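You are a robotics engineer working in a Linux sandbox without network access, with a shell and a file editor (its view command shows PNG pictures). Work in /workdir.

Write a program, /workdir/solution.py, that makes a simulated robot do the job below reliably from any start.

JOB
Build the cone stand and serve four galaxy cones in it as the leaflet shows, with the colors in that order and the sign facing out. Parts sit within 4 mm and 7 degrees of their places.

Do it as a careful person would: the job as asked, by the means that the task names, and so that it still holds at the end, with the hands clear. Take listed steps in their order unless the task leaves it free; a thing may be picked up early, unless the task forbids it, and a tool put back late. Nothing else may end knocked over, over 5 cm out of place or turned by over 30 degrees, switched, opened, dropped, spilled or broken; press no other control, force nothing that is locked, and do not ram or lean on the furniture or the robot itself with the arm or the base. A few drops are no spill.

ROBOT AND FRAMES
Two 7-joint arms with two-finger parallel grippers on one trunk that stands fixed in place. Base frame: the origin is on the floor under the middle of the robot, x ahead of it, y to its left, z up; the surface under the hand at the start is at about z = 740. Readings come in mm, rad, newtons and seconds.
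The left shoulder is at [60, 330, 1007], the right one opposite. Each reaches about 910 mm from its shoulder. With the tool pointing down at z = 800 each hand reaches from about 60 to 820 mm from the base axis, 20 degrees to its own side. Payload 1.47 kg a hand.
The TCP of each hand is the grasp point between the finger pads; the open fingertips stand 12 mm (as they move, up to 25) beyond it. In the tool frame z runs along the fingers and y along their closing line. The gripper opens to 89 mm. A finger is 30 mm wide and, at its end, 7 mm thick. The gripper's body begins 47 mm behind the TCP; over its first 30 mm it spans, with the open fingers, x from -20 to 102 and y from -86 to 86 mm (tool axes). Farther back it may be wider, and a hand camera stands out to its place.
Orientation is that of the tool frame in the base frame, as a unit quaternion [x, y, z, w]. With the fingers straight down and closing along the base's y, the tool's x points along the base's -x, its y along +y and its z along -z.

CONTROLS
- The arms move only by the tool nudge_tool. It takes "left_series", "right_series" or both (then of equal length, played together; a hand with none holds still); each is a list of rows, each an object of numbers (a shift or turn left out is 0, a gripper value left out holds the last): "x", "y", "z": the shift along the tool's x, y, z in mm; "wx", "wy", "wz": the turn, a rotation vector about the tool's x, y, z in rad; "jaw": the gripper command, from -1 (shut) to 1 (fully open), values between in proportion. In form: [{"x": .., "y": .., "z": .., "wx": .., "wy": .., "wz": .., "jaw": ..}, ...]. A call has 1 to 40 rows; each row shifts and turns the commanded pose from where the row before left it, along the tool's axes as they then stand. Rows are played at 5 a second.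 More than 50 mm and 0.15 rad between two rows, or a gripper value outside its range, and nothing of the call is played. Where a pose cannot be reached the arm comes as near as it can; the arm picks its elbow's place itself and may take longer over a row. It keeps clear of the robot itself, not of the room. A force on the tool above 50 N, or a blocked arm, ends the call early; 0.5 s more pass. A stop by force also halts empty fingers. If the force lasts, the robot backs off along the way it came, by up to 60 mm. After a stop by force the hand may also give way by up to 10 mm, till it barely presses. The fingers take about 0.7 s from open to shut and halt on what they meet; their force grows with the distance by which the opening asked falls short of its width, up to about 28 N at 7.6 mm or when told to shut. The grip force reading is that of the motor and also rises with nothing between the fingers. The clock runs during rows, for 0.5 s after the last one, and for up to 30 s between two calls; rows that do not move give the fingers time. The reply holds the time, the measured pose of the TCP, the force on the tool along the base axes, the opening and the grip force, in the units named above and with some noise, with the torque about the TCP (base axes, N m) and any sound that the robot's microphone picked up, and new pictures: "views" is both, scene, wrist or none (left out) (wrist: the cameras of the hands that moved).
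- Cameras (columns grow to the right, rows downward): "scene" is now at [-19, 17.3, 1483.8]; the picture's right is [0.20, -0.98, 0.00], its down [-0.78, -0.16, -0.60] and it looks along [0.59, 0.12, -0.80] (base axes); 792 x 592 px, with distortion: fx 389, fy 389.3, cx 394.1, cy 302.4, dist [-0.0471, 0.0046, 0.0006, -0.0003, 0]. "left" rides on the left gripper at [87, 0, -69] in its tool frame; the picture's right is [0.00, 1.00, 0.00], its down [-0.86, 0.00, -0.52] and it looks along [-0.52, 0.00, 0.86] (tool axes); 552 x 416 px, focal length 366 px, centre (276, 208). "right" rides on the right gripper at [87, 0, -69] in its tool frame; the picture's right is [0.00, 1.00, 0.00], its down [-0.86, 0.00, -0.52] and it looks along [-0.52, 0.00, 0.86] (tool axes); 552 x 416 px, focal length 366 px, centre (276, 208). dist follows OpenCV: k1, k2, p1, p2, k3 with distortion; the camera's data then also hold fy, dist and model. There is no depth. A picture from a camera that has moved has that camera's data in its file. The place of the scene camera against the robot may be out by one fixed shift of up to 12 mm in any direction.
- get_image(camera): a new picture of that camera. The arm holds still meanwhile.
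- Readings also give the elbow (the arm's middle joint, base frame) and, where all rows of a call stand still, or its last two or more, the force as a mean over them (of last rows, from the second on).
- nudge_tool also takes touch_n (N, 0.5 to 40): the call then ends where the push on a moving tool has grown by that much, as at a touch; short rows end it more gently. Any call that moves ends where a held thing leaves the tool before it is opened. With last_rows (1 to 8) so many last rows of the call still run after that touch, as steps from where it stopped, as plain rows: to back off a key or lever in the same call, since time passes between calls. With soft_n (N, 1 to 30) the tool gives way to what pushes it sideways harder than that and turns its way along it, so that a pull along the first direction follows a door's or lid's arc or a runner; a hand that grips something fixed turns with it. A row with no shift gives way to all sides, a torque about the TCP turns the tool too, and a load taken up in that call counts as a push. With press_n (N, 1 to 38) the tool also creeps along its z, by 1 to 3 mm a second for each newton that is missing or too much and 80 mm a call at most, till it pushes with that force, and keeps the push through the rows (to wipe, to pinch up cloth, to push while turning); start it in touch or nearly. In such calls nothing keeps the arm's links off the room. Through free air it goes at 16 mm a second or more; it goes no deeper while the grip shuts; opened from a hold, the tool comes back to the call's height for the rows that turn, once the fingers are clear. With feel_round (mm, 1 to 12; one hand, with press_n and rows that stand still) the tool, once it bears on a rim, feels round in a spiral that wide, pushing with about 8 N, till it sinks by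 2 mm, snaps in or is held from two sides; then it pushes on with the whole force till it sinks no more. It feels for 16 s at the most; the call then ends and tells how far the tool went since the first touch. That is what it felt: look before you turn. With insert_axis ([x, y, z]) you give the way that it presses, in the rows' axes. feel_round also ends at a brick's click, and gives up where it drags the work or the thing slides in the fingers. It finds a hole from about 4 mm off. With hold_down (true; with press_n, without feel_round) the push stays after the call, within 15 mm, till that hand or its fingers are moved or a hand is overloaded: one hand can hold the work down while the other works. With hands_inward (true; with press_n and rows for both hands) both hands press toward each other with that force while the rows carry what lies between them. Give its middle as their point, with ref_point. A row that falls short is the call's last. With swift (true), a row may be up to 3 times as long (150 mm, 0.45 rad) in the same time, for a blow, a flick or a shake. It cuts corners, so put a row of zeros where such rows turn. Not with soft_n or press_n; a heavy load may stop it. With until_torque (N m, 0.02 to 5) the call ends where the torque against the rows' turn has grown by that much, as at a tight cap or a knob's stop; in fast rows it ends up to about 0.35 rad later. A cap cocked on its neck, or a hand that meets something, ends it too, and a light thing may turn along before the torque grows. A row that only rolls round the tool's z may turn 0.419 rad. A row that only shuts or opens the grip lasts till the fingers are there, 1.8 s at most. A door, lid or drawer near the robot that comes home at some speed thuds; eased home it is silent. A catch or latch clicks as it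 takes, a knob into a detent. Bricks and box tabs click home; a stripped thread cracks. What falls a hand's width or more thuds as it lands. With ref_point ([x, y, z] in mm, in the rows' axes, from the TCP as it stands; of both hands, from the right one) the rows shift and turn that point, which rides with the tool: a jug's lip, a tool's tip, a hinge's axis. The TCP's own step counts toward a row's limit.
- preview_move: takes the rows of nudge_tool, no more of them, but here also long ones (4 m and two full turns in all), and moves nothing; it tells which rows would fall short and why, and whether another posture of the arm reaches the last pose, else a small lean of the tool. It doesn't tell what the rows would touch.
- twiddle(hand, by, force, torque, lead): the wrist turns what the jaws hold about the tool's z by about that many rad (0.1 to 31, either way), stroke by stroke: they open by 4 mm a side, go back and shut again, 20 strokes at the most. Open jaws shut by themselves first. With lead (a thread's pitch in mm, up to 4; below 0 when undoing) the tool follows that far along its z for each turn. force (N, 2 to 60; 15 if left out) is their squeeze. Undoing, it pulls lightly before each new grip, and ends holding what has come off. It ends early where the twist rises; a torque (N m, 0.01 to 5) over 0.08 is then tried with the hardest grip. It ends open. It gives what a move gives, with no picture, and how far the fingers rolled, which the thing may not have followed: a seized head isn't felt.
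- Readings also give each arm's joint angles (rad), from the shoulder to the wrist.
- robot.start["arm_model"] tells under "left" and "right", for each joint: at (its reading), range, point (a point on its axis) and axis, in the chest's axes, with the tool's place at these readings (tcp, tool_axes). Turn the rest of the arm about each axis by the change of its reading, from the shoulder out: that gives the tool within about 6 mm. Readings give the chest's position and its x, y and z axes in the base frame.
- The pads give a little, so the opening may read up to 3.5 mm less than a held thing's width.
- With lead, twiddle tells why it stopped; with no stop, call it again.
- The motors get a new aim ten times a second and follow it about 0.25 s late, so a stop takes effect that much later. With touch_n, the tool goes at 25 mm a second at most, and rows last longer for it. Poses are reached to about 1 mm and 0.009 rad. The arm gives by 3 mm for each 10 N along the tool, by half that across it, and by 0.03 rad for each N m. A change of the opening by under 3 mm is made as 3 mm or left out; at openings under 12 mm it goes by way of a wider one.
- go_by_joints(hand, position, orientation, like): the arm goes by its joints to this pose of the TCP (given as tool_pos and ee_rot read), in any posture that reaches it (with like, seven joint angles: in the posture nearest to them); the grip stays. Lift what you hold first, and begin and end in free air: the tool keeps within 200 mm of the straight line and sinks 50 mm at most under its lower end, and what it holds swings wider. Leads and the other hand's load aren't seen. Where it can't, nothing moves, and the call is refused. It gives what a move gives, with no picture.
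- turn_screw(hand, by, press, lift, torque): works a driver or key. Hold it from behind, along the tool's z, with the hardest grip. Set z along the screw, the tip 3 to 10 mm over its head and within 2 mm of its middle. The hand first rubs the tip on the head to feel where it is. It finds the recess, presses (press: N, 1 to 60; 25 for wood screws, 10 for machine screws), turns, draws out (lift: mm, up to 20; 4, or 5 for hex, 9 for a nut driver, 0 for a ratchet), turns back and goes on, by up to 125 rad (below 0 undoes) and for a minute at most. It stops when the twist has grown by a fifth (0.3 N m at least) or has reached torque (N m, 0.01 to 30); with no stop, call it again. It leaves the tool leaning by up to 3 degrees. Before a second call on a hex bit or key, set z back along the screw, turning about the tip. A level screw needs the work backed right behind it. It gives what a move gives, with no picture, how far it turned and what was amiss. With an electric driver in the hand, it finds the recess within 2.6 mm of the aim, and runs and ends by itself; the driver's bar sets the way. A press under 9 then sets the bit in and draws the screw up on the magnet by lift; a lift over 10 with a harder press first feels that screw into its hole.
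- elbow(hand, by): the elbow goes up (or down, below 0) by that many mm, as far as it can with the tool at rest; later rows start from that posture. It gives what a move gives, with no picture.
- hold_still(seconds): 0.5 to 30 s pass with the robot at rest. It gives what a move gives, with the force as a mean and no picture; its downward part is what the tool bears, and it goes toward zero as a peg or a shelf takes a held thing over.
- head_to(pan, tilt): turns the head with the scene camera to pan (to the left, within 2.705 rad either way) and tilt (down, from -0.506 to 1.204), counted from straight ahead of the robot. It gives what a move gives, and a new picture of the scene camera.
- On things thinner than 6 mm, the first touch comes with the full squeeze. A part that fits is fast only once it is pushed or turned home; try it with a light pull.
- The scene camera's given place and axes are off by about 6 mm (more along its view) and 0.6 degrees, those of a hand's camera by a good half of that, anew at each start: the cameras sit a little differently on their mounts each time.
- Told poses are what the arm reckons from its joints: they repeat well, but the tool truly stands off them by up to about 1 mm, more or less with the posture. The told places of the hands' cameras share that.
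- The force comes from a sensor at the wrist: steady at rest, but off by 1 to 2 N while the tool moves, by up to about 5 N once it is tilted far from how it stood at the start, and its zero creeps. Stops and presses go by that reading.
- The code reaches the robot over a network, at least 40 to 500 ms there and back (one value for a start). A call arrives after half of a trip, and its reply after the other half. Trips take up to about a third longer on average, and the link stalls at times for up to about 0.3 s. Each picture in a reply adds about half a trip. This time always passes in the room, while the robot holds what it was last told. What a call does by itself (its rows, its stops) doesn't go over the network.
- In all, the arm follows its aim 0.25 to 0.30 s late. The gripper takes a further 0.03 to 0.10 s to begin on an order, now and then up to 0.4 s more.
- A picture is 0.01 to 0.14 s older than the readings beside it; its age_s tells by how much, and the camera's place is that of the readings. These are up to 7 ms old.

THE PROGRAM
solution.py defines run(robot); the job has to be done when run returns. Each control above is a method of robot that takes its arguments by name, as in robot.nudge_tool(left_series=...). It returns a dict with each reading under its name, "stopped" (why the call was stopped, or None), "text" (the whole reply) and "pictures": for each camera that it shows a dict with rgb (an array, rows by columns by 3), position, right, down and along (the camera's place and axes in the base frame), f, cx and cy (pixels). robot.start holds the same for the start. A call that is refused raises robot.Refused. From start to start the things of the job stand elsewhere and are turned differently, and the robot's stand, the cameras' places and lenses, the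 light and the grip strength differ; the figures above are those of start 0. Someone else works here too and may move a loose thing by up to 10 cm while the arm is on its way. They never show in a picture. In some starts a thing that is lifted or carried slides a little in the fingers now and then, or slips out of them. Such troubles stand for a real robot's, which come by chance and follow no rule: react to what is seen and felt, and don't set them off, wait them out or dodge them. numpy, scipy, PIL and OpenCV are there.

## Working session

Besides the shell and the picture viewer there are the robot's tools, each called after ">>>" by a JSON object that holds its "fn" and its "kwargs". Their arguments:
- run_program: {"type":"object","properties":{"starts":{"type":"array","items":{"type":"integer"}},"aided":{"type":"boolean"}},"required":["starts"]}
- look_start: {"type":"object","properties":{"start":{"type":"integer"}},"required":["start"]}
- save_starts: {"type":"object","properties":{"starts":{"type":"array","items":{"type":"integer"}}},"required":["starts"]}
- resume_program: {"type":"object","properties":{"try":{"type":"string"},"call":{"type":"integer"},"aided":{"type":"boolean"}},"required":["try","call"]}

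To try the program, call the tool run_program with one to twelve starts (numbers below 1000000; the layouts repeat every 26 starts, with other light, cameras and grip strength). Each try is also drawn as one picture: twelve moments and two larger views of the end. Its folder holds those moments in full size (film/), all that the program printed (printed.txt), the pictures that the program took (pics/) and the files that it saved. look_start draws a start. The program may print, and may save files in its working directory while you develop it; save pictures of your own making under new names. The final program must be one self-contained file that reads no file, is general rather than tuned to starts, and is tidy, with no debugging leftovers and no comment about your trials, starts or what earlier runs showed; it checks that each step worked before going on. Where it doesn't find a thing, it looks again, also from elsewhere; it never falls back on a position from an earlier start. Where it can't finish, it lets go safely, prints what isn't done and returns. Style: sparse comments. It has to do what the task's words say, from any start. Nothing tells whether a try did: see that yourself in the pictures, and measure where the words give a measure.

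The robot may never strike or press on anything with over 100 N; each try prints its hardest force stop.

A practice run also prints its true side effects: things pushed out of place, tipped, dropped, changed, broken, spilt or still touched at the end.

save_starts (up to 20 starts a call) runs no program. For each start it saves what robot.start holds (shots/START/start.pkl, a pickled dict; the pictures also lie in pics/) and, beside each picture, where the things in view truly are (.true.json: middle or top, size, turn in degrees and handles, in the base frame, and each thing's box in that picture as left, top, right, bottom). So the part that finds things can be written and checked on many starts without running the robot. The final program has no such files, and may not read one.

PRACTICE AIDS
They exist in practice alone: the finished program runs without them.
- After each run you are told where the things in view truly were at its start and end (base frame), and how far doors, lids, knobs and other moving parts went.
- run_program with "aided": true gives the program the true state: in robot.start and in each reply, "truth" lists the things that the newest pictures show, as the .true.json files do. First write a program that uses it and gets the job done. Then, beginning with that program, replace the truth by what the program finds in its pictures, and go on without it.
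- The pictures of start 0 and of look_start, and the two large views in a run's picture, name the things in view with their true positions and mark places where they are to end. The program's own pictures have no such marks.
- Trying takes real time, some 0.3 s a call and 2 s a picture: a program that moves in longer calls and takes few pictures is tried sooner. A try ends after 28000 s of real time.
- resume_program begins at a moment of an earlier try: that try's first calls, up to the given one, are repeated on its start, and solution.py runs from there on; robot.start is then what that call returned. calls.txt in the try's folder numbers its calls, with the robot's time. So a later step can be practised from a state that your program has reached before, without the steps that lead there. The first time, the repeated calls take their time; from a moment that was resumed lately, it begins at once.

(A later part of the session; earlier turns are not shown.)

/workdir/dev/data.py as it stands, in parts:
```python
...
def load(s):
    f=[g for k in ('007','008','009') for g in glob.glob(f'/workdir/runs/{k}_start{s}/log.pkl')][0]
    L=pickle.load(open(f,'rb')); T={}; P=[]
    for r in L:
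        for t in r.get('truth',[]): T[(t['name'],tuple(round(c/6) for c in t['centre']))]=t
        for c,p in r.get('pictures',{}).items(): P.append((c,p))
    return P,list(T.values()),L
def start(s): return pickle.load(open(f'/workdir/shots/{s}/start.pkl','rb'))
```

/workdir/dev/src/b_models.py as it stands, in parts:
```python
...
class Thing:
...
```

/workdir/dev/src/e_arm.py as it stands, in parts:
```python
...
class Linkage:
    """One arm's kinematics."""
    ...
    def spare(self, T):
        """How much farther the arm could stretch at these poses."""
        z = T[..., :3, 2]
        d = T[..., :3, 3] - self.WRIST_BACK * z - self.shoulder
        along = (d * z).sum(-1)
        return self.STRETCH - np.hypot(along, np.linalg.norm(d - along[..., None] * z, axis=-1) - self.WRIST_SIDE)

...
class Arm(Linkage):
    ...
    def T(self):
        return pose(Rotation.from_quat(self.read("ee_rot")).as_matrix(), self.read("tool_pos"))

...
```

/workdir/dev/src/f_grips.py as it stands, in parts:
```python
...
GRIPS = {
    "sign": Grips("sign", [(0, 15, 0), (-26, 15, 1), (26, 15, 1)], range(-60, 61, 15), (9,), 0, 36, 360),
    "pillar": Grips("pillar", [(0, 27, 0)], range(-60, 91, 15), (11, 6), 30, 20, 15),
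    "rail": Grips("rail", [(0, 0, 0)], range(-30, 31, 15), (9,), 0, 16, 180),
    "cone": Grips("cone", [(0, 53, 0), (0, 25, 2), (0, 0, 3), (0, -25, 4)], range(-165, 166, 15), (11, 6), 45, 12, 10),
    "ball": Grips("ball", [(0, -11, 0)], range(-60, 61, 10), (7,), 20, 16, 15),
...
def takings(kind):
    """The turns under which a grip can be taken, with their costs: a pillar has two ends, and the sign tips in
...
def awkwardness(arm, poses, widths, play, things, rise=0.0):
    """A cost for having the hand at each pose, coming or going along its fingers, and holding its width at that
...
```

```bash
cd /workdir/dev; cat src/e_arm.py src/f_grips.py
```

```text
# ---------------------------------------------------------------- the arms

class Linkage:
    """One arm's kinematics."""

    STRETCH, WRIST_BACK, WRIST_SIDE = 646.5, 247.0, 76.0

    def __init__(self, start, side):
        model, chest = start["arm_model"][side], pose(np.transpose(start["chest axes"]), start["chest position"])
        self.zero, self.low, self.high = np.array(model["at"]), *(np.array(model["range"]).T + [[0.06], [-0.06]])
        self.low[3], self.low[5], self.high[5], self.high[6] = 0.5, -0.9, 2.3, 2.6
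        self.points, self.axes = carry(chest, model["point"]), unit(model["axis"]) @ chest[:3, :3].T
        self.tool = chest @ pose(Rotation.from_matrix(np.transpose(model["tool_axes"])).as_matrix(), model["tcp"])
        self.cross = np.array([np.cross(np.eye(3), axis) for axis in self.axes])
        self.shoulder = np.r_[self.points[0, :2], self.points[1, 2]]

    def forward(self, q):
        """The tool's poses, and a point on and the direction of each joint's axis."""
        d = (np.atleast_2d(q) - self.zero)[:, :, None, None]
        turns = np.eye(3) + np.sin(d) * self.cross + (1 - np.cos(d)) * (self.cross @ self.cross)
        R, t, points, axes = np.tile(np.eye(3), (len(d), 1, 1)), 0, [], []
        for j in range(7):
            points.append(R @ self.points[j] + t)
            axes.append(R @ self.axes[j])
            R = R @ turns[:, j]
            t = points[-1] - R @ self.points[j]
        return pose(R, t) @ self.tool, np.stack(points, 1), np.stack(axes, 1)

    def spare(self, T):
        """How much farther the arm could stretch at these poses."""
        z = T[..., :3, 2]
        d = T[..., :3, 3] - self.WRIST_BACK * z - self.shoulder
        along = (d * z).sum(-1)
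        return self.STRETCH - np.hypot(along, np.linalg.norm(d - along[..., None] * z, axis=-1) - self.WRIST_SIDE)

    def solve(self, T, seed=None):
        """Joint angles for the poses with the elbow up, and whether they reach them."""
        T = T.reshape(-1, 4, 4)
        if seed is None:
            q = np.tile([0, 0.3, 0, 1.4, 0, 1.2, 0], (len(T), 1))
            q[:, 0] = np.radians(heading(T[:, :3, 3] - self.WRIST_BACK * T[:, :3, 2] - self.shoulder))
            q[:, 0] *= np.sign(self.axes[0, 2])
        else:
            q = np.array(np.broadcast_to(seed, (len(T), 7)))
        for i in range(30):
            now, points, axes = self.forward(q)
            if i == 0:
                x = T[:, :3, 0]
                q[:, 6] += np.arctan2((np.cross(now[:, :3, 0], x) * axes[:, 6]).sum(1), (now[:, :3, 0] * x).sum(1))
                continue
            spin = Rotation.from_matrix(T[:, :3, :3] @ np.swapaxes(now[:, :3, :3], 1, 2)).as_rotvec()
            miss = np.c_[T[:, :3, 3] - now[:, :3, 3], 250 * spin]
            size = np.linalg.norm(miss, axis=1)
            Jt = np.concatenate([np.cross(axes, now[:, None, :3, 3] - points), 250 * axes], 2)
            J = np.swapaxes(Jt, 1, 2)
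            ease = -q * [0, 0, 0.3, 0, 0.05, 0, 0] * (i < 20)
            wanted = miss * np.minimum(1, 120 / (size[:, None] + 1e-9)) - (J @ ease[..., None])[..., 0]
            damping = np.eye(6) * (20 + 15 * size[:, None, None])
            q = q + ease + (Jt @ np.linalg.solve(J @ Jt + damping, wanted[..., None]))[..., 0]
            q[:, :6] = np.clip(q[:, :6], self.low[:6], self.high[:6])
        q[:, 6] = (q[:, 6] + np.pi) % (2 * np.pi) - np.pi
        return q, (size < 1.0) & (np.abs(q[:, 6]) < self.high[6])

    def balls(self, q):
        """Centres and radii of balls that fill the arm from the upper arm to the gripper."""
        T, points, axes = self.forward(q)
        flange, neck = (T[:, :3, 3] - back * T[:, :3, 2] for back in (180, self.WRIST_BACK))
        elbow = points[:, 3] - axes[:, 3] * ((points[:, 3] - points[:, 2]) * axes[:, 3]).sum(1)[:, None]
        wrist = points[:, 5] - axes[:, 5] * ((points[:, 5] - neck) * axes[:, 5]).sum(1)[:, None]
        spans = [(flange, neck, 3, 44), (neck, wrist, 3, 58), (wrist, elbow, 7, 66), (elbow, self.shoulder, 3, 70)]
        centres = [a + (b - a) * i / count for a, b, count, _ in spans for i in range(count)]
        return np.stack(centres, 1), np.array([radius for *_, count, radius in spans for _ in range(count)])

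    def room(self, q, things):
        centres, radii = self.balls(q)
        return (clearance(centres, things, 90.0) - radii).min(1)


class Trouble(Exception):
    """Something didn't go as planned; the step is to be looked at and tried again."""


def between(A, B, step=10.0, degrees=5.0):
    """Poses along the straight way from A to B, without A."""
    d = Rotation.from_matrix(A[:3, :3].T @ B[:3, :3]).as_rotvec()
    count = int(max(1, np.ceil(distance(A, B) / step), np.ceil(np.degrees(np.linalg.norm(d)) / degrees)))
    t = np.arange(1, count + 1)[:, None] / count
    return pose(A[:3, :3] @ Rotation.from_rotvec(d * t).as_matrix(), A[:3, 3] + (B - A)[:3, 3] * t)


class Arm(Linkage):
    def __init__(self, robot, side, readings):
        super().__init__(robot.start, side)
        self.robot, self.side, self.readings = robot, side, readings
        self.mount = np.eye(4)
        self.load = None

    def read(self, name):
        return np.array(self.readings[f"{self.side}_{name}"], float)

    @property
    def T(self):
        return pose(Rotation.from_quat(self.read("ee_rot")).as_matrix(), self.read("tool_pos"))

    @property
    def q(self):
        return self.read("joint angles")

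    @property
    def gap(self):
        return float(self.read("finger_gap"))

    def call(self, control, **arguments):
        """Runs a control and returns why it was stopped, if it was."""
        try:
            reply = getattr(self.robot, control)(**arguments)
        except self.robot.Refused as refusal:
            raise Trouble(f"{control} was refused: {refusal}")
        self.readings.update(reply)
        return reply["stopped"]

    def play(self, rows, **options):
        for i in range(0, len(rows), 40):
            stopped = self.call("nudge_tool", **{f"{self.side}_series": rows[i:i + 40]}, **options)
            if stopped:
                return stopped

    def follow(self, poses, **options):
        steps = [untwist(inverse(a) @ b) for a, b in zip([self.T, *poses], poses)]
        return self.play([dict(zip(("x", "y", "z", "wx", "wy", "wz"), step.tolist())) for step in steps], **options)

    def slide(self, T, step=10.0, **options):
        return self.follow(between(self.T, T, step, min(step / 2, 7)), **options)

    def reach(self, T, step=10.0, **options):
        """A straight move that ends within a fraction of a millimetre."""
        for _ in range(3):
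            stopped = self.slide(T, step, **options)
            if stopped:
                raise Trouble(f"the {self.side} hand was stopped: {stopped}")
            if distance(self.T, T) < 0.35 and np.linalg.norm(untwist(inverse(self.T) @ T)[3:]) < 0.005:
                break
        if distance(self.T, T) > 2.5:
            raise Trouble(f"the {self.side} hand fell short by {distance(self.T, T):.0f} mm")

    def open_to(self, gap):
        self.play([{"jaw": float(np.clip(2 * gap / OPEN - 1, -1, 1))}, {}, {}])

    def look(self):
        self.call("hold_still", seconds=0.5)
        return View(self.robot.get_image(camera=self.side)["pictures"][self.side], self.mount, self.gap)

    def path_room(self, q, things, gap, load):
        """The room round the hand, the arm and the load at each of these postures."""
        T = self.forward(q)[0]
        room = np.minimum(hand_room(T, gap, things), self.room(q, things) + 10)
        if load is not None:
            room = np.minimum(room, clearance(carry(T @ load.T, load.model.shell), things).min(1))
        return room

    def raised(self, q, level, pull, gap, load):
        """The posture with the tool turned as in q, but with hand and load above a level and nearer to the shoulder."""
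        T = self.forward(q)[0][0]
        points = hand_skin(gap) if load is None else np.vstack([hand_skin(gap), carry(load.T, load.model.shell)])
        rise, inward = max(0, level - carry(T, points)[:, 2].min()), unit((self.shoulder - T[:3, 3]) * [1, 1, 0])
        for extra in range(0, 200, 10):
            high = moved(T, UP * rise + inward * (pull + extra))
            if self.spare(high) > min(self.spare(T), 15) - 1:
                break
        return self.solve(high, q)[0][0]

    def route(self, start, goal, things, gap, load):
        """Postures along a clear way from one posture to another, or None."""
        for level, pull in [(855, 0), (900, 0), (900, 70), (970, 0), (970, 90), (1040, 0), (1040, 120), (0, 0)]:
            corners = [start, *[self.raised(q, level, pull, gap, load) for q in (start, goal)], goal]
            path = np.vstack([start] + [np.linspace(a, b, 2 + int(np.abs(b - a) @ [30, 30, 24, 24, 12, 12, 6]))[1:]
                                        for a, b in zip(corners, corners[1:])])
            room, T = self.path_room(path, things, gap, load), self.forward(path)[0]
            needed = np.minimum(room[0] + distance(T, T[0]) / 10, room[-1] + distance(T, T[-1]) / 10) - 2
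            if (room >= np.minimum(needed, 14)).all():
                return path
        return None

    def travel(self, T, things):
        """Takes the hand to a pose by a clear way."""
        goal, reached = self.solve(T)
        path = self.route(self.q, goal[0], things, self.gap, self.load) if reached[0] else None
        if path is None:
            raise Trouble(f"no clear way for the {self.side} hand")
        poses = self.forward(path)[0]
        poses, rows = [*(poses @ inverse(poses[0]) @ self.T)[1:-1], T], [self.T]
        for here, after in zip(poses, [*poses[1:], None]):
            if after is None or len(between(rows[-1], after, 36, 7.5)) > 1:
                rows.extend(between(rows[-1], here, 36, 7.5))
        stopped = self.follow(rows[1:])
        if stopped:
            raise Trouble(f"the {self.side} hand was stopped: {stopped}")
        sag = self.balls(goal)[0][0, -3, 2] - self.balls(self.q)[0][0, -3, 2]
        if sag > 25:
            self.call("elbow", hand=self.side, by=float(sag))
        if distance(self.T, T) > 3:
            self.reach(T)

    def swing(self, T):
        """Goes by the joints to a pose high above the table, in the usual posture."""
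        self.call("go_by_joints", hand=self.side, position=T[:3, 3].tolist(), like=self.solve(T)[0][0].tolist(),
                  orientation=Rotation.from_matrix(T[:3, :3]).as_quat().tolist())


# ---------------------------------------------------------------- grips

STAND_OFF = 70.0


class Grips:
    """The ways to hold a kind of thing: the tool's pose in the thing's frame, the width held and a cost.
    spins are the turns that leave the thing as it is; play is how much wider the fingers open to take it."""

    def __init__(self, kind, contacts, pitches, depths, best_pitch, play, spins):
        thing, rows = Thing(kind, np.eye(4)), []
        skin = np.vstack([solid.skin(2.0) for solid in thing.model.solids])
        sides = (0, 180) if spins == 360 else (0,)
        for (x, z, fuss), pitch, depth, side in itertools.product(contacts, pitches, depths, sides):
            tip = turn("z", side) @ shift(x, 0, z) @ turn("y", -pitch) @ turn("x", 180) @ shift(z=depth)
            points = carry(inverse(tip), skin)
            width = 2 * np.abs(points[(np.abs(points[:, 0]) < 15) & (np.abs(points[:, 2] + 20) < 18.5), 1]).max()
            T = tip @ shift(z=-fingertip(width))
            if thing.gap(carry(T, hand_skin(width + 5))).min() > 0:
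                rows.append((T, width, fuss + abs(pitch - best_pitch) / 30 + (depths[0] - depth) / 3))
        self.T, self.width, self.cost = map(np.array, zip(*rows))
        self.play, self.spins = play, turn("z", np.arange(0, 360, spins))


GRIPS = {
    "sign": Grips("sign", [(0, 15, 0), (-26, 15, 1), (26, 15, 1)], range(-60, 61, 15), (9,), 0, 36, 360),
    "pillar": Grips("pillar", [(0, 27, 0)], range(-60, 91, 15), (11, 6), 30, 20, 15),
    "rail": Grips("rail", [(0, 0, 0)], range(-30, 31, 15), (9,), 0, 16, 180),
    "cone": Grips("cone", [(0, 53, 0), (0, 25, 2), (0, 0, 3), (0, -25, 4)], range(-165, 166, 15), (11, 6), 45, 12, 10),
    "ball": Grips("ball", [(0, -11, 0)], range(-60, 61, 10), (7,), 20, 16, 15),
    "wafer": Grips("wafer", [(0, 25, 0)], range(-60, 91, 15), (10, 5), 30, 18, 15),
}


def takings(kind):
    """The turns under which a grip can be taken, with their costs: a pillar has two ends, and the sign tips in
    its holder."""
    spins = GRIPS[kind].spins
    if kind == "pillar":
        spins = np.concatenate([spins, turn("x", 180) @ spins])
    if kind == "sign":
        leans = np.arange(-18, 19, 2)
        return shift(z=-22) @ turn("x", leans) @ shift(z=22), np.abs(leans) / 2
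    return spins, np.zeros(len(spins))


def awkwardness(arm, poses, widths, play, things, rise=0.0):
    """A cost for having the hand at each pose, coming or going along its fingers, and holding its width at that
    rise above it. Infinite where that can't be done."""
    T, widths = poses.reshape(-1, 4, 4), np.broadcast_to(widths, poses.shape[:-2]).ravel()
    spare = np.minimum(arm.spare(T), arm.spare(moved(T, UP * rise)))
    room = np.where((spare > 0) & (T[:, 2, 2] < 0.1), 10.0, 0.0)
    checks = [(play, 0, 0, []), (play, 0, 0, things), (0, 0, 0, things), (play, 25, 0, things), (play, 60, 0, things)]
    for wider, back, up, near in checks + [(0, 0, up, things) for up in np.arange(rise, 10, -35)]:
        live = room > 1
        if live.any():
            at = moved(T[live], UP * up) @ shift(z=-back)
            room[live] = np.minimum(room[live], hand_room(at, widths[live] + wider, near, 10) + back / 20)
    cost, live = np.full(len(T), np.inf), room > 1
    if live.any():
        q, reached = arm.solve(T[live])
        links = arm.room(q, things)
        cost[live] = np.where(reached & (links > 0), (10 - room[live]) ** 2 / 14 + np.maximum(15 - links, 0) / 8
                              + 6 / (2 + spare[live] / 4) + 0.12 * (q[:, [2, 4, 6]] ** 2).sum(1), np.inf)
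    return cost.reshape(poses.shape[:-2])


def way_out(arm, T, part, width, things):
    """Poses that take a gripped part from where it rests up into free air, or None."""
    upright = angle(part.axis, UP) < 20 or (part.kind == "pillar" and angle(part.axis, -UP) < 20)
    if upright:
        height = {"cone": 75, "wafer": 35, "sign": 20}.get(part.kind, 12)
        firsts = [part.axis * np.sign(part.axis[2]) * height]
    else:
        firsts = [UP * 12] + [d for length in (15, 30, 50) for d in ring(length, 4, 12)]
    inward = unit((arm.shoulder - T[:3, 3]) * [1, 1, 0])
    points = carry(part.T, part.model.shell)
    least = np.minimum(clearance(points, things), 3) - 1.2
    for first, second in itertools.product(firsts, (UP * 50, UP * 50 + inward * 15, UP * 45 + inward * 40)):
        offsets = np.vstack([np.linspace(0 * first, first, 8)[1:], np.linspace(first, first + second, 14)[1:]])
        poses = moved(T, offsets)
        if (arm.spare(poses).min() > -1 and (clearance(points + offsets[7 * upright:, None], things) > least).all()
                and hand_room(poses, width, things).min() > 0.5):
            return poses[[6, -1]]
    return None


def viewpoints(arm, target, things, reach, count, tilts=(0, 20, 40), taken=()):
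    """Tool poses from which the camera sees a thing well, as unlike each other as may be."""
    ways = grid(np.arange(0, 360, 45), tilts, np.arange(0, 360, 45))
    cameras = (pose(p=target.p) @ turn("z", ways[:, 0]) @ turn("y", -ways[:, 1]) @ turn("x", 180)
               @ turn("z", ways[:, 2]) @ shift(0, 0.08 * reach, -reach))
    T = cameras @ inverse(CAMERA)
    cost = awkwardness(arm, T, OPEN, 0, things) + ways[:, 1] / 40
    points, others = carry(target.T, target.model.core[:16]), [thing for thing in things if thing is not target]
    good = np.flatnonzero(cost < 4)
    if not len(good):
        return []
    T, eyes = T[good], cameras[good, :3, 3]
    rays = points[:, None] + unit(eyes[:, None] - points)[:, :, None] * np.arange(12, 150, 5.0)[:, None]
    cost, chosen = cost[good] + 8 * (clearance(rays, others, 2.0) < 0).any(2).mean(1), list(taken)
    for _ in range(count):
        unlike = [np.minimum(angle(T[:, :3, 0], other[:3, 0]) / 35, 2.5) * (target.kind == "base")
                  + np.minimum(angle((other @ CAMERA)[:3, 3] - target.p, eyes - target.p), 35) / 10 for other in chosen]
        chosen.append(T[(cost - np.min(unlike or [0], 0)).argmin()])
    return chosen[len(taken):]
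```

```bash
cd /workdir/dev; cat src/g_job.py h.py lib.py data.py build.py
```

```text
# ---------------------------------------------------------------- the table

def pointing(x, y, z, azimuth=0, tilt=0):
    """The tool pointing down, or tilted outward, with its camera toward the azimuth."""
    return shift(x, y, z) @ turn("z", azimuth) @ turn("y", -tilt) @ turn("x", 180)


def looking_down(x, y, azimuth):
    return shift(x, y, TABLE + 430) @ turn("z", azimuth - 90) @ turn("x", 180) @ inverse(CAMERA)


PARKED = {"left": pointing(260, 640, 1100, 60), "right": pointing(260, -640, 1100, -60)}
SWEEP = {"left": [(380, 540, 15), (580, 660, 15), (800, 620, 10), (800, 430, 0), (620, 400, 0), (640, 170, 0),
                  (380, 250, 0)],
         "right": [(400, -330, 0), (600, -340, 0), (810, -300, 0), (780, -130, 10), (610, -50, 15), (380, -40, 15)]}
COUNTS = {"ball": 4, "cone": 4, "pillar": 2}


class Table:
    """What is known of the things on the table, and the looking that keeps it true."""

    def __init__(self, robot):
        readings = dict(robot.start)
        self.robot, self.arms = robot, [Arm(robot, side, readings) for side in HANDS]
        self.things, self.order = [], []

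    def all(self, *kinds):
        return [thing for thing in self.things if thing.kind in kinds]

    def the(self, kind):
        return self.all(kind)[0]

    def but(self, *things):
        return [thing for thing in self.things if not any(thing is other for other in things)]

    def use(self, arm):
        """Takes the other hand out of the way."""
        for other in self.arms:
            if other is not arm and distance(other.T, PARKED[other.side]) > 20:
                other.travel(PARKED[other.side], self.things)
        return arm

    def look_from(self, arm, poses):
        self.use(arm).open_to(OPEN)
        views = []
        for T in poses:
            arm.travel(T, self.things)
            views.append(arm.look())
        return views

    def survey(self):
        for arm in self.arms:
            arm.swing(PARKED[arm.side])
        scene = View(self.robot.get_image(camera="scene")["pictures"]["scene"], np.eye(4))
        seen = {arm: self.look_from(arm, [looking_down(*spot) for spot in SWEEP[arm.side]]) for arm in self.arms}
        views = sum(seen.values(), [])
        self.things = search("leaflet", [scene] + views, [], 1, area=((600, 1000), (-300, 500)))
        base = search("base", views, self.things, 1)[0]
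        base = settle([base, base.at(base.T @ turn("z", 180))], views, self.things)[0]
        self.things.append(base)
        for arm in self.arms[::-1]:
            seen[arm] += self.look_from(arm, viewpoints(arm, base, self.things, 340, 4, (10, 25, 40)))
            found = calibrate(base, seen[arm])
            if found is None:
                raise Trouble(f"the {arm.side} camera could not be checked against the base")
            arm.mount, base.T = found
            for view in seen[arm]:
                view.remount(arm.mount)
        self.recognise(sum(seen.values(), []))

    def add(self, guesses, views, slack=6.0):
        thing, share, _ = settle(guesses, views, self.all("leaflet", "topping board"), slack)
        if share < 0.4:
            raise Trouble(f"the {thing} was not found")
        self.things.append(thing)
        return thing

    def recognise(self, views):
        flip = turn("z", 180)
        leaflet = self.the("leaflet")
        leaflet.T = settle([leaflet], views, [])[0].T
        rail = search("rail", views, self.things, 1)[0]
        rail = self.add([rail.at(rail.T @ shift(x)) for x in (0, -68, 68)], views)
        under = frame(UP, rail.T[:3, 0], [*rail.p[:2], TABLE])
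        self.add([Thing("cone board", T @ shift(y=52)) for T in (under, under @ flip)], views, 3)
        board = search("topping board", views, [leaflet], 1)[0]
        board = self.add([board, board.at(board.T @ shift(-20, 40) @ flip @ shift(20, -40))], views)
        self.add([Thing("sign", board.T @ shift(146, -15, 32) @ turn("z", -90))], views, 1)
        for x in WAFER_X:
            self.add([Thing("wafer", board.T @ shift(x, -48, 43.5))], views, 1)
        for kind, count in COUNTS.items():
            self.things += self.seek(kind, count, views)
        balls = self.all("ball")
        for i, name in name_colours([colour_of(ball, views) for ball in balls], list(COLOURS)).items():
            balls[i].colour = name
        self.order = list(COLOURS)

    def seek(self, kind, count, views, **where):
        """Things of a kind that the views show and that aren't known yet."""
        ignored = self.all("leaflet", kind, *{"ball": ["sign"], "cone": ["ball"],
                                              "pillar": ["base", "rail", "sign", "wafer", "ball", "cone"]}[kind])
        rack = self.the("cone board").T
        guesses = [Thing("cone", rack @ shift(x, 50, 63)) for x in RACK_X if kind == "cone"]
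        return find(kind, count, views, ignored, self.things, guesses, **where)

    def renew(self, thing, views, slack=3.0, hiding=()):
        """Corrects a thing's pose from the views. Tells whether they bear it out."""
        found, share, count = fit(thing, views, spread_of(thing, slack), self.but(thing) + list(hiding), (14, 9, 6, 4, 3, 2))
        note("renew", thing, found, share, count)
        if share < 0.5 or count < 25:
            return False
        thing.T = found.T
        return True


# ---------------------------------------------------------------- the job

# Per kind: how far above its seat a part begins to enter, and how far above it it may be let go.
ENTRY = {"sign": 12, "pillar": 9, "rail": 9, "cone": 92, "ball": 9, "wafer": 28}
LET_GO = {"sign": 0, "pillar": 0, "rail": 0, "cone": 4, "ball": 8, "wafer": 2}
HOVER = 22.0


class Job(Table):
    def seat(self, kind, slot):
        """The pose in which a part is to end."""
        if kind in ("ball", "wafer"):
            below = self.seated["cone" if kind == "ball" else "ball", slot]
            return below.T @ shift(z=71 if kind == "ball" else 32)
        x, y, z = {"sign": (0, SLOT_Y, 23), "pillar": (PILLAR_X[slot % 2], ROW_Y, 42), "rail": (0, ROW_Y, 79),
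                   "cone": (CONE_X[slot], ROW_Y, 51.5)}[kind]
        return self.the("base").T @ shift(x, y, z)

    def pick_costs(self, arm, part):
        grips, (turns, fuss) = GRIPS[part.kind], takings(part.kind)
        poses = part.T @ turns @ grips.T[:, None]
        return awkwardness(arm, poses, grips.width[:, None], grips.play, self.but(part)) + fuss + grips.cost[:, None]

    def put_costs(self, arm, part, goal, holds, widths, rise):
        poses = goal @ GRIPS[part.kind].spins @ holds[:, None]
        return awkwardness(arm, poses, widths[:, None], 10, self.but(part), rise)

    def seat_costs(self, arm, part, seat, wanted):
        grips, cost = GRIPS[part.kind], np.full(len(wanted), np.inf)
        if wanted.any():
            cost[wanted] = self.put_costs(arm, part, seat @ shift(z=LET_GO[part.kind]), grips.T[wanted],
                                          grips.width[wanted], ENTRY[part.kind] + HOVER).min(1)
        return cost

    def best_taking(self, part, costs):
        """The cheapest (cost, arm, grip, turn) by which the part can also be lifted out."""
        grips, turns = GRIPS[part.kind], takings(part.kind)[0]
        ranked = sorted(((cost[tuple(at)], n, *at) for n, cost in enumerate(costs) for at in np.argwhere(cost < np.inf)))
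        for cost, n, grip, spin in ranked[:25]:
            arm, held = self.arms[n], part.at(part.T @ turns[spin])
            T = held.T @ grips.T[grip]
            if (arm.solve(T @ shift(z=-STAND_OFF))[1][0]
                    and way_out(arm, T, held, grips.width[grip], self.but(part)) is not None):
                return cost, arm, grip, turns[spin]
        return None

    def plan(self, part, seat):
        picks = [self.pick_costs(arm, part) for arm in self.arms]
        return self.best_taking(part, [cost + self.seat_costs(arm, part, seat, cost.min(1) < np.inf)[:, None]
                                       for arm, cost in zip(self.arms, picks)])

    def take(self, part, arm, grip, spin):
        grips = GRIPS[part.kind]
        hold, width = spin @ grips.T[grip], grips.width[grip]
        self.use(arm).open_to(width + grips.play)
        arm.travel(part.T @ hold @ shift(z=-STAND_OFF), self.things)
        if not self.renew(part, [arm.look()]):
            raise Trouble(f"the {part} is no longer where it was")
        T, held = part.T @ hold, part.at(part.T @ spin)
        way = way_out(arm, T, held, width, self.but(part))
        if way is None:
            raise Trouble(f"the {part} can't be lifted that way")
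        arm.slide(T @ shift(z=-STAND_OFF + 10))
        arm.reach(T, 5, touch_n=7)
        arm.open_to(0)
        note("gripped", part, arm.gap, width)
        if abs(arm.gap - width) > 5:
            raise Trouble(f"the grip on the {part} failed")
        arm.load = held.at(inverse(arm.T) @ held.T)
        self.things.remove(part)
        for T in way:
            stopped = arm.slide(T, 5, touch_n=20)
            if stopped:
                raise Trouble(f"lifting the {part}: {stopped}")

    def weigh_up(self, arm, view):
        """Measures how the load sits in the fingers."""
        load = arm.load.at(view.tool @ arm.load.T)
        along = np.abs(arm.load.T[1, :3])
        spread = np.r_[np.where(along > 0.7, 0.7, 1.5), np.where(along > 0.7, 3, 1)]
        found, share, count = fit(load, [view], spread, (), (14, 9, 6, 4, 3, 2))
        note("weigh", load, found, share, count)
        if share > 0.5:
            arm.load.T = inverse(view.tool) @ found.T

    def tool_for(self, arm, goal):
        """The tool's pose that puts the load at the goal with the least turn from the present one."""
        now = arm.T @ arm.load.T
        if len(GRIPS[arm.load.kind].spins) > 2:
            goal = frame(goal[:3, 2], now[:3, 0], goal[:3, 3])
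        elif goal[:3, 0] @ now[:3, 0] < 0 and arm.load.kind == "rail":
            goal = goal @ turn("z", 180)
        return goal @ inverse(arm.load.T)

    def put(self, arm, part, slot):
        kind = part.kind
        seat, rise = self.seat(kind, slot), ENTRY[kind] + HOVER
        hold = inverse(arm.load.T)
        cost = self.put_costs(arm, part, seat @ shift(z=LET_GO[kind]), hold[None], np.array([arm.gap]), rise)[0]
        arm.travel(seat @ shift(z=rise) @ GRIPS[kind].spins[cost.argmin()] @ hold, self.things)
        view = arm.look()
        self.weigh_up(arm, view)
        below = {"ball": "cone", "wafer": "ball"}.get(kind)
        self.renew(self.seated[below, slot] if below else self.the("base"), [view], 2, [arm.load.at(arm.T @ arm.load.T)])
        seat = self.seat(kind, slot)
        T = self.tool_for(arm, seat)
        up = seat[:3, 2]
        arm.reach(moved(T, up * (ENTRY[kind] + 8)))
        for dx, dy, _ in np.vstack([ring(0, 0, 1), ring(1, 0, 6), ring(2.2, 0, 10)]):
            aim = moved(T, [dx, dy, 0])
            arm.reach(moved(aim, up * (ENTRY[kind] + 3)), 3)
            if kind == "cone":
                arm.slide(moved(aim, up * 22), 5, touch_n=5)
            stopped = arm.slide(moved(aim, up * (LET_GO[kind] / 2 - 1.5)), 1.2, touch_n=5)
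            left = (arm.T[:3, 3] - T[:3, 3]) @ up
            note("insert", kind, (dx, dy), left, stopped, arm.read("force"))
            if left < LET_GO[kind] + 3:
                break
            arm.slide(moved(arm.T, up * (ENTRY[kind] + 3 - left)), 3)
        else:
            raise Trouble(f"the {part} doesn't go in")
        arm.open_to(arm.gap + 10)
        part.T, arm.load = self.tool_for(arm, seat) @ arm.load.T, None
        self.things.append(part)
        self.seated[kind, slot] = part
        arm.slide(arm.T @ shift(z=-25), 5)
        arm.slide(arm.T @ shift(z=25 - STAND_OFF))
        self.renew(part, [arm.look()])

    def run(self):
        self.seated = {}
        self.survey()
        for kind in GRIPS:
            for slot in range(len(self.all(kind))):
                loose = [part for part in self.all(kind) if part not in self.seated.values()
                         and (kind != "ball" or part.colour == self.order[slot])]
                plans = [(plan, part) for part in loose for plan in [self.plan(part, self.seat(kind, slot))] if plan]
                (cost, arm, grip, spin), part = min(plans, key=lambda pair: pair[0][0])
                note("plan", part, slot, cost, arm.side, grip)
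                self.take(part, arm, grip, spin)
                self.put(arm, part, slot)
        self.use(None)


def note(*what):
    pass


def run(robot):
    Job(robot).run()
import pickle,traceback,time as _time
class Rec:
    def __init__(s,r): s.r=r; s.start=r.start; s.Refused=r.Refused; s.log=[]; s.n=0; s.t=0
    def __getattr__(s,n):
        def f(**k):
            x=getattr(s.r,n)(**k); s.n+=1
            y={a:b for a,b in x.items() if a!='text'}; y['call']=(n,k); y['n']=s.n
            if x.get('pictures'):
                y['pictures']={c:{**p,'rgb':cv2.imencode('.jpg',p['rgb'],[1,96])[1]} for c,p in x['pictures'].items()}
                s.npic+=1
            s.log.append(y); s.t=x.get('clock',s.t); return x
        return f
    npic=0
_R=None;_J=None;_OUT=open('notes.txt','w');_EV=[]
def _f(x):
    if isinstance(x,Thing): return f'{x}@{x.p.round(1).tolist()}^{x.T[:2,2].round(3).tolist()}'
    if isinstance(x,(float,np.floating)): return f'{x:.2f}'
    if isinstance(x,(np.ndarray,tuple)): return str(np.round(x,1).tolist())
    return str(x)
def _true(t):
    nm={'cone':'waffle','ball':f'{t.colour} ice','base':'stand base'}.get(t.kind,t.kind)
    for r in _R.log[::-1]:
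        if r.get('truth'):
            c=[x for x in r['truth'] if nm in x['name']]
            if not c: return ''
            x=min(c,key=lambda x:np.linalg.norm(t.p-x['centre']))
            return f" err{(t.p-x['centre']).round(1).tolist()} tilt{angle(t.axis,UP):.1f}/{x['tilt']}"
    return ''
def note(*w):
    s=f'[{_R.n} p{_R.npic-1} {_R.t:.0f}s] '
    if w[0] in('renew','weigh'):
        d=w[2].p-w[1].p; s+=f'{w[0]} {w[1]} {w[2].p.round(1).tolist()} d{d.round(1).tolist()} {angle(w[1].axis,w[2].axis):.1f}deg sh{w[3]:.2f} n{w[4]}'+_true(w[2])
        _EV.append((w[0],_R.npic-1,w[1].kind,w[1].T.copy(),w[2].T.copy(),[(t.kind,t.T.copy(),t.colour) for t in _J.things if t is not w[1]]))
    else: s+=' '.join(map(_f,w))
    _OUT.write(s+'\n'); _OUT.flush()
def run(robot):
    global _R,_J
    _R=Rec(robot); _J=Job(_R); t0=_time.process_time()
    rec=_J.recognise
    def recognise(v):
        try: rec(v)
        finally:
            pickle.dump([(t.kind,t.T,t.colour) for t in _J.things],open('world.pkl','wb'))
            _OUT.write(''.join(f'   {_f(t)}\n' for t in _J.things))
    _J.recognise=recognise
    try: _J.run()
    except Exception: print(traceback.format_exc()[-600:]); _OUT.write(traceback.format_exc())
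    finally:
        pickle.dump({'log':_R.log,'mounts':{a.side:a.mount for a in _J.arms},'ev':_EV},open('log.pkl','wb'))
        _OUT.write(f'cpu {_time.process_time()-t0:.0f}\n'); _OUT.flush()
import glob,sys,pickle,time
sys.path.insert(0,'/workdir/dev')
for _f in sorted(glob.glob('/workdir/dev/src/*.py')): exec(compile(open(_f).read(),_f,'exec'))
from data import load,start
from sheet import sheet
def draw(view,things,others=(),sc=2,col=(0,255,0),im=None):
    if im is None: im=cv2.resize(np.clip(view.rgb,0,255).astype(np.uint8),None,fx=sc,fy=sc,interpolation=cv2.INTER_CUBIC)
    for t in things:
        for pts,n,cue in outline(t,view,[o for o in others if o is not t]):
            for u,v in (view.project(pts)+0.5)*sc: 
                if 0<=int(v)<im.shape[0]-1 and 0<=int(u)<im.shape[1]-1: im[int(v):int(v)+2,int(u):int(u)+2]=col
    return im
import pickle,glob,numpy as np
def load(s):
    f=[g for k in ('007','008','009') for g in glob.glob(f'/workdir/runs/{k}_start{s}/log.pkl')][0]
    L=pickle.load(open(f,'rb')); T={}; P=[]
    for r in L:
        for t in r.get('truth',[]): T[(t['name'],tuple(round(c/6) for c in t['centre']))]=t
        for c,p in r.get('pictures',{}).items(): P.append((c,p))
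    return P,list(T.values()),L
def start(s): return pickle.load(open(f'/workdir/shots/{s}/start.pkl','rb'))
import glob,sys
src=''.join(open(f).read().rstrip('\n')+'\n' if i==0 else '\n\n'+open(f).read().strip('\n')+'\n' for i,f in enumerate(sorted(glob.glob('/workdir/dev/src/*.py'))))
for extra in sys.argv[1:]: src+='\n\n'+open('/workdir/dev/'+extra).read()
open('/workdir/solution.py','w').write(src)
```

View /workdir/start0/pics/000_scene.png

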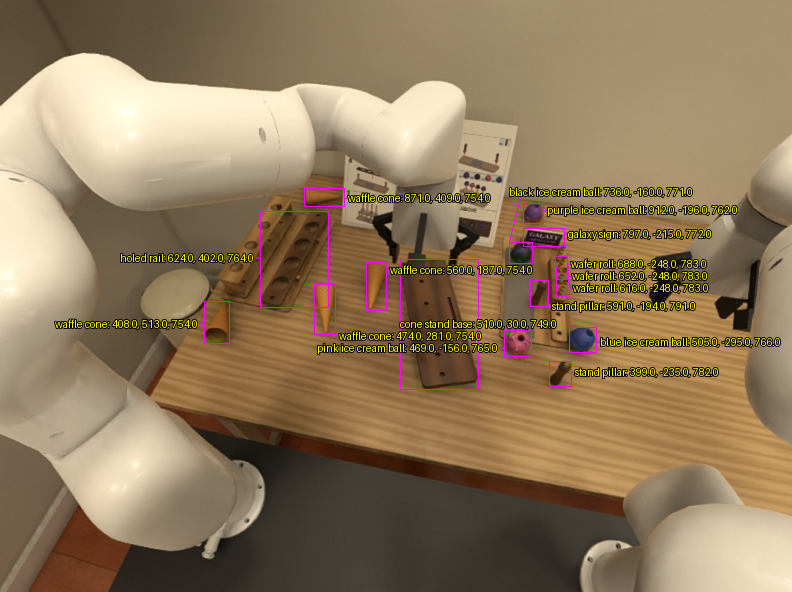

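```bash
cd /workdir; ls runs/011_start7 runs/011_start7/pics | head -60; cat dev/t_plan.py dev/t_survey.py dev/sheet.py
```

```text
runs/011_start7:
calls.txt
film
film.png
log.pkl
notes.txt
pics
printed.txt
solution.py
world.pkl

runs/011_start7/pics:
000_left.json
000_left.png
000_right.json
000_right.png
000_scene.json
000_scene.png
004_scene.json
004_scene.png
009_left.json
009_left.png
012_left.json
012_left.png
016_left.json
016_left.png
020_left.json
020_left.png
023_left.json
023_left.png
027_left.json
027_left.png
031_left.json
031_left.png
037_right.json
037_right.png
041_right.json
041_right.png
045_right.json
045_right.png
048_right.json
048_right.png
052_right.json
052_right.png
057_right.json
057_right.png
062_right.json
062_right.png
066_right.json
066_right.png
070_right.json
070_right.png
074_right.json
074_right.png
082_left.json
082_left.png
086_left.json
086_left.png
090_left.json
090_left.png
from lib import *
import multiprocessing as mp
def goals(base):
    B=base.T
    return {'sign':[B@shift(0,SLOT_Y,9-12+26)],'pillar':[B@shift(x,ROW_Y,42) for x in PILLAR_X],'rail':[B@shift(0,ROW_Y,79)],
      'cone':[B@shift(x,ROW_Y,56) for x in CONE_X],'ball':[B@shift(x,ROW_Y,126) for x in CONE_X],'wafer':[B@shift(x,ROW_Y,160) for x in CONE_X]}
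def one(s):
    W=[Thing(*w) for w in pickle.load(open('worlds.pkl','rb'))[s]]; S=start(s); K={h:Linkage(S,h) for h in HANDS}
    base=[w for w in W if w.kind=='base'][0]; G=goals(base); out=f'{s}:'; t0=time.time()
    for kind in GRIPS:
        parts=[w for w in W if w.kind==kind]
        if kind=='ball': parts=[[w for w in parts if w.colour==c][0] for c in COLOURS]
        out+=f' {kind[:2]}'
        for p,g in zip(parts,G[kind]):
            O=[w for w in W if w is not p]; best=(np.inf,'X'); anyp=''
            for h in HANDS:
                _,c1=awkwardness(K[h],p,O); ok=np.isfinite(c1.min(1))
                if not ok.any(): continue
                anyp+=h[0]
                _,c2=awkwardness(K[h],p.at(g),O,ok); c=c1.min(1)+c2.min(1)+GRIPS[kind].cost
                if c.min()<best[0]: best=(c.min(),h[0].upper())
            out+=f' {best[1]}{best[0]:.0f}' if np.isfinite(best[0]) else f' [{anyp}]'
            p.T=g
    return out+f' {time.time()-t0:.0f}s'
if __name__=='__main__':
    print({k:len(g.T) for k,g in GRIPS.items()},hand_skin(30).shape)
    for o in mp.Pool(2).imap(one,[int(a) for a in sys.argv[1:]] or range(26)): print(o)
from t_search import *
import multiprocessing as mp
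def survey(V):
    hv=V[1:]; flip=turn('z',180); info=[]
    lf,sh,n=settle(search('leaflet',V,[],1,((650,950),(-200,400))),hv,[]); info.append(sh)
    b=search('base',hv,[lf],1)[0]; base,sh,n=settle([b,b.at(b.T@flip)],hv,[lf]); info.append(sh)
    r=search('rail',hv,[lf,base],1)[0]; rail,sh,n=settle([r.at(r.T@shift(x)) for x in (0,-68,68)],hv,[lf]); info.append(sh)
    fl=frame(UP,rail.T[:3,0],[*rail.p[:2],TABLE])
    cb,sh,n=settle([Thing('cone board',fl@f@shift(y=52)) for f in (np.eye(4),flip)],hv,[lf],2); info.append(sh)
    t=search('topping board',hv,[lf],1)[0]; tb,sh,n=settle([t,t.at(t.T@shift(-20,40)@flip@shift(20,-40))],hv,[lf]); info.append(sh)
    sign,sh,n=settle([Thing('sign',tb.T@shift(146,-15,32)@turn('z',-90))],hv,[lf,tb],1); info.append(sh)
    W=[]
    for x in WAFER_X:
        w,sh,n=settle([Thing('wafer',tb.T@shift(x,-48,43.5))],hv,[lf,tb],1); W.append(w); info.append(sh)
    fixed=[lf,base,rail,cb,tb,sign]+W
    balls=find('ball',4,hv,[lf,sign],fixed)
    for i,nm in name_colours([colour_of(b,hv) for b in balls],list(COLOURS)).items(): balls[i].colour=nm
    cones=find('cone',4,hv,[lf]+balls,fixed,[Thing('cone',cb.T@shift(x,50,63)) for x in RACK_X])
    pillars=find('pillar',2,hv,[lf,base,rail,sign]+W+balls+cones,fixed+balls)
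    return fixed+balls+cones+pillars,info
def one(s):
    V,T=views(s); t0=time.time(); th,info=survey(V)
    out=f'{s} {np.round(info,2)} {time.time()-t0:.0f}s\n   '
    for t in th:
        nm={'cone':'waffle','ball':f'{t.colour} ice'}.get(t.kind,t.kind)
        c=[x for x in T if nm in x['name']]
        if not c: continue
        x=min(c,key=lambda x:np.linalg.norm(t.p-x['centre'])); e=np.linalg.norm(t.p-x['centre'])
        out+=f" {t.kind[:2]}:{e:.0f},{angle(t.T[:3,2],UP)-x['tilt']:.0f}"+(f"({t.score:.1f})" if hasattr(t,'score') else '')
    return out,[(t.kind,t.T,t.colour) for t in th]
if __name__=='__main__':
    S=[int(a) for a in sys.argv[1:]] or range(26)
    R=mp.Pool(2).map(one,S)
    for o,_ in R: print(o)
    if len(S)==26: pickle.dump([r[1] for r in R],open('worlds.pkl','wb'))
import pickle,cv2,numpy as np,sys
def pics(run):
    L=pickle.load(open(run+'/log.pkl','rb'))
    return [p for r in L for c,p in r.get('pictures',{}).items()]
def sheet(ims,name,cols=3,sc=1.0,labels=None):
    ims=[cv2.resize(im[...,::-1],(int(552*sc),int(416*sc)),interpolation=cv2.INTER_CUBIC) for im in ims]
    for i,im in enumerate(ims): cv2.putText(im,str(labels[i] if labels else i),(5,22),0,0.7,(0,255,255),2)
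    while len(ims)%cols: ims.append(ims[0]*0)
    cv2.imwrite(name,np.vstack([np.hstack(ims[i:i+cols]) for i in range(0,len(ims),cols)]))
if __name__=='__main__':
    P=pics(sys.argv[1]); idx=[int(a) for a in sys.argv[3:]] or range(len(P))
    sheet([P[i]['rgb'] for i in idx],sys.argv[2],labels=list(idx)); print(len(P))
```

```bash
cd /workdir/dev; export OMP_NUM_THREADS=1 OPENBLAS_NUM_THREADS=1; cat > t_sign.py <<'E'
from lib import *
W=[Thing(*w) for w in pickle.load(open('/workdir/runs/011_start7/world.pkl','rb'))]
S=start(7); K=Linkage(S,'right')
sign=[w for w in W if w.kind=='sign'][0]; O=[w for w in W if w is not sign]
g=GRIPS['sign']; turns,fuss=takings('sign')
poses=sign.T@turns@g.T[:,None]
print(len(g.T))
for i in range(len(g.T)):
    sp=K.spare(poses[i]); c=awkwardness(K,poses[i],g.width[i],g.play,O)
    if sp.max()>-10: print(i,g.T[i,:3,3].round(0),g.T[i,:3,2].round(2),g.T[i,:3,0].round(1),round(g.cost[i],1),sp[::3].round(0),c[::3].round(1))
E
python3 t_sign.py; python3 - <<'E'
import pickle,glob,json
for s in range(26):
    t=json.load(open(f'/workdir/shots/{s}/pics/000_scene.true.json')) if glob.glob(f'/workdir/shots/{s}/pics/000_scene.true.json') else None
    if t is None: print(glob.glob(f'/workdir/shots/{s}/**',recursive=True)); break
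E
```

```text
54
0 [14.  0. 23.] [-0.87 -0.   -0.5 ] [ 0.5  0.  -0.9] 2.0 [-78. -60. -42. -25.  -7.   9.  25.] [inf inf inf inf inf inf inf]
2 [11.  0. 26.] [-0.71 -0.   -0.71] [ 0.7  0.  -0.7] 1.5 [-85. -61. -37. -13.   9.  31.  52.] [inf inf inf inf inf inf inf]
3 [-11.  -0.  26.] [ 0.71  0.   -0.71] [-0.7  0.  -0.7] 1.5 [-140. -117.  -94.  -71.  -48.  -27.   -6.] [inf inf inf inf inf inf inf]
4 [ 8.  0. 29.] [-0.5  -0.   -0.87] [ 0.9  0.  -0.5] 1.0 [-93. -65. -36.  -8.  19.  45.  70.] [inf inf inf inf inf inf inf]
5 [-8. -0. 29.] [ 0.5   0.   -0.87] [-0.9  0.  -0.5] 1.0 [-132. -104.  -76.  -49.  -22.    4.   28.] [inf inf inf inf inf inf inf]
6 [ 4.  0. 30.] [-0.26 -0.   -0.97] [ 1.   0.  -0.3] 0.5 [-103.  -72.  -40.  -10.   20.   49.   76.] [inf inf inf inf 2.9 inf inf]
7 [-4. -0. 30.] [ 0.26  0.   -0.97] [-1.   0.  -0.3] 0.5 [-123.  -92.  -61.  -31.   -1.   28.   55.] [inf inf inf inf inf 1.6 0.9]
8 [ 0.  0. 31.] [ 0. -0. -1.] [1. 0. 0.] 0.0 [-113.  -81.  -49.  -17.   14.   43.   71.] [inf inf inf inf 1.5 1.1 3.3]
9 [-0. -0. 31.] [ 0.  0. -1.] [-1.  0.  0.] 0.0 [-113.  -81.  -49.  -17.   14.   43.   71.] [inf inf inf inf 1.4 1.  3.1]
10 [-4.  0. 30.] [ 0.26 -0.   -0.97] [1.  0.  0.3] 0.5 [-123.  -92.  -61.  -31.   -1.   28.   55.] [inf inf inf inf inf 1.9 1.3]
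11 [ 4. -0. 30.] [-0.26  0.   -0.97] [-1.   0.   0.3] 0.5 [-103.  -72.  -40.  -10.   20.   49.   76.] [inf inf inf inf 2.9 inf inf]
12 [-8.  0. 29.] [ 0.5  -0.   -0.87] [0.9 0.  0.5] 1.0 [-132. -104.  -76.  -49.  -22.    4.   28.] [inf inf inf inf inf inf inf]
13 [ 8. -0. 29.] [-0.5   0.   -0.87] [-0.9  0.   0.5] 1.0 [-93. -65. -36.  -8.  19.  45.  70.] [inf inf inf inf inf inf inf]
14 [-11.   0.  26.] [ 0.71 -0.   -0.71] [0.7 0.  0.7] 1.5 [-140. -117.  -94.  -71.  -48.  -27.   -6.] [inf inf inf inf inf inf inf]
15 [11. -0. 26.] [-0.71  0.   -0.71] [-0.7  0.   0.7] 1.5 [-85. -61. -37. -13.   9.  31.  52.] [inf inf inf inf inf inf inf]
17 [14. -0. 23.] [-0.87  0.   -0.5 ] [-0.5  0.   0.9] 2.0 [-78. -60. -42. -25.  -7.   9.  25.] [inf inf inf inf inf inf inf]
18 [-12.   0.  23.] [-0.87 -0.   -0.5 ] [ 0.5  0.  -0.9] 3.0 [-75. -57. -39. -21.  -4.  13.  28.] [inf inf inf inf inf inf inf]
20 [-15.   0.  26.] [-0.71 -0.   -0.71] [ 0.7  0.  -0.7] 2.5 [-82. -59. -35. -11.  11.  33.  54.] [inf inf inf inf inf inf inf]
21 [15. -0. 26.] [ 0.71  0.   -0.71] [-0.7  0.  -0.7] 2.5 [-131. -107.  -84.  -61.  -38.  -17.    4.] [inf inf inf inf inf inf inf]
22 [-18.   0.  29.] [-0.5  -0.   -0.87] [ 0.9  0.  -0.5] 2.0 [-93. -64. -36.  -8.  19.  45.  69.] [inf inf inf inf 4.9 inf inf]
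23 [18. -0. 29.] [ 0.5   0.   -0.87] [-0.9  0.  -0.5] 2.0 [-125.  -97.  -69.  -41.  -14.   12.   37.] [inf inf inf inf inf inf inf]
24 [-22.   0.  30.] [-0.26 -0.   -0.97] [ 1.   0.  -0.3] 1.5 [-104.  -73.  -42.  -12.   18.   47.   73.] [inf inf inf inf 1.2 0.7 0.6]
25 [22. -0. 30.] [ 0.26  0.   -0.97] [-1.   0.  -0.3] 1.5 [-118.  -87.  -56.  -25.    5.   34.   61.] [inf inf inf inf 5.4 inf inf]
26 [-26.   0.  31.] [ 0. -0. -1.] [1. 0. 0.] 1.0 [-117.  -85.  -53.  -22.    9.   38.   66.] [inf inf inf inf 2.2 2.8 4.8]
27 [26. -0. 31.] [ 0.  0. -1.] [-1.  0.  0.] 1.0 [-110.  -78.  -46.  -14.   17.   47.   75.] [inf inf inf inf 5.6 inf inf]
28 [-30.   0.  30.] [ 0.26 -0.   -0.97] [1.  0.  0.3] 1.5 [-129.  -98.  -68.  -37.   -8.   21.   47.] [inf inf inf inf inf inf inf]
29 [30. -0. 30.] [-0.26  0.   -0.97] [-1.   0.   0.3] 1.5 [-102.  -71.  -39.   -9.   22.   50.   77.] [inf inf inf inf 5.4 inf inf]
30 [-34.   0.  29.] [ 0.5  -0.   -0.87] [0.9 0.  0.5] 2.0 [-141. -113.  -85.  -58.  -31.   -5.   19.] [inf inf inf inf inf inf inf]
31 [34. -0. 29.] [-0.5   0.   -0.87] [-0.9  0.   0.5] 2.0 [-94. -66. -38. -10.  18.  44.  69.] [inf inf inf inf 5.4 inf inf]
33 [37. -0. 26.] [-0.71  0.   -0.71] [-0.7  0.   0.7] 2.5 [-88. -64. -40. -17.   6.  28.  49.] [inf inf inf inf 2.2 1.5 3.7]
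35 [40. -0. 23.] [-0.87  0.   -0.5 ] [-0.5  0.   0.9] 3.0 [-83. -65. -47. -29. -12.   5.  20.] [inf inf inf inf inf inf inf]
36 [40.  0. 23.] [-0.87 -0.   -0.5 ] [ 0.5  0.  -0.9] 3.0 [-83. -65. -47. -29. -12.   5.  20.] [inf inf inf inf inf inf inf]
38 [37.  0. 26.] [-0.71 -0.   -0.71] [ 0.7  0.  -0.7] 2.5 [-88. -64. -40. -17.   6.  28.  49.] [inf inf inf inf 1.9 1.1 3.1]
40 [34.  0. 29.] [-0.5  -0.   -0.87] [ 0.9  0.  -0.5] 2.0 [-94. -66. -38. -10.  18.  44.  69.] [inf inf inf inf 5.1 inf inf]
41 [-34.   0.  29.] [ 0.5   0.   -0.87] [-0.9  0.  -0.5] 2.0 [-141. -113.  -85.  -58.  -31.   -5.   19.] [inf inf inf inf inf inf inf]
42 [30.  0. 30.] [-0.26 -0.   -0.97] [ 1.   0.  -0.3] 1.5 [-102.  -71.  -39.   -9.   22.   50.   77.] [inf inf inf inf 5.4 inf inf]
43 [-30.   0.  30.] [ 0.26  0.   -0.97] [-1.   0.  -0.3] 1.5 [-129.  -98.  -68.  -37.   -8.   21.   47.] [inf inf inf inf inf inf inf]
44 [26.  0. 31.] [ 0. -0. -1.] [1. 0. 0.] 1.0 [-110.  -78.  -46.  -14.   17.   47.   75.] [inf inf inf inf 5.7 inf inf]
45 [-26.   0.  31.] [ 0.  0. -1.] [-1.  0.  0.] 1.0 [-117.  -85.  -53.  -22.    9.   38.   66.] [inf inf inf inf 2.  2.6 4.6]
46 [22.  0. 30.] [ 0.26 -0.   -0.97] [1.  0.  0.3] 1.5 [-118.  -87.  -56.  -25.    5.   34.   61.] [inf inf inf inf 5.6 inf inf]
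47 [-22.   0.  30.] [-0.26  0.   -0.97] [-1.   0.   0.3] 1.5 [-104.  -73.  -42.  -12.   18.   47.   73.] [inf inf inf inf 1.2 0.8 0.7]
48 [18.  0. 29.] [ 0.5  -0.   -0.87] [0.9 0.  0.5] 2.0 [-125.  -97.  -69.  -41.  -14.   12.   37.] [inf inf inf inf inf 6.5 inf]
49 [-18.   0.  29.] [-0.5   0.   -0.87] [-0.9  0.   0.5] 2.0 [-93. -64. -36.  -8.  19.  45.  69.] [inf inf inf inf 5.1 inf inf]
50 [15.  0. 26.] [ 0.71 -0.   -0.71] [0.7 0.  0.7] 2.5 [-131. -107.  -84.  -61.  -38.  -17.    4.] [inf inf inf inf inf inf inf]
51 [-15.  -0.  26.] [-0.71  0.   -0.71] [-0.7  0.   0.7] 2.5 [-82. -59. -35. -11.  11.  33.  54.] [inf inf inf inf inf inf inf]
53 [-12.  -0.  23.] [-0.87  0.   -0.5 ] [-0.5  0.   0.9] 3.0 [-75. -57. -39. -21.  -4.  13.  28.] [inf inf inf inf inf inf inf]
```

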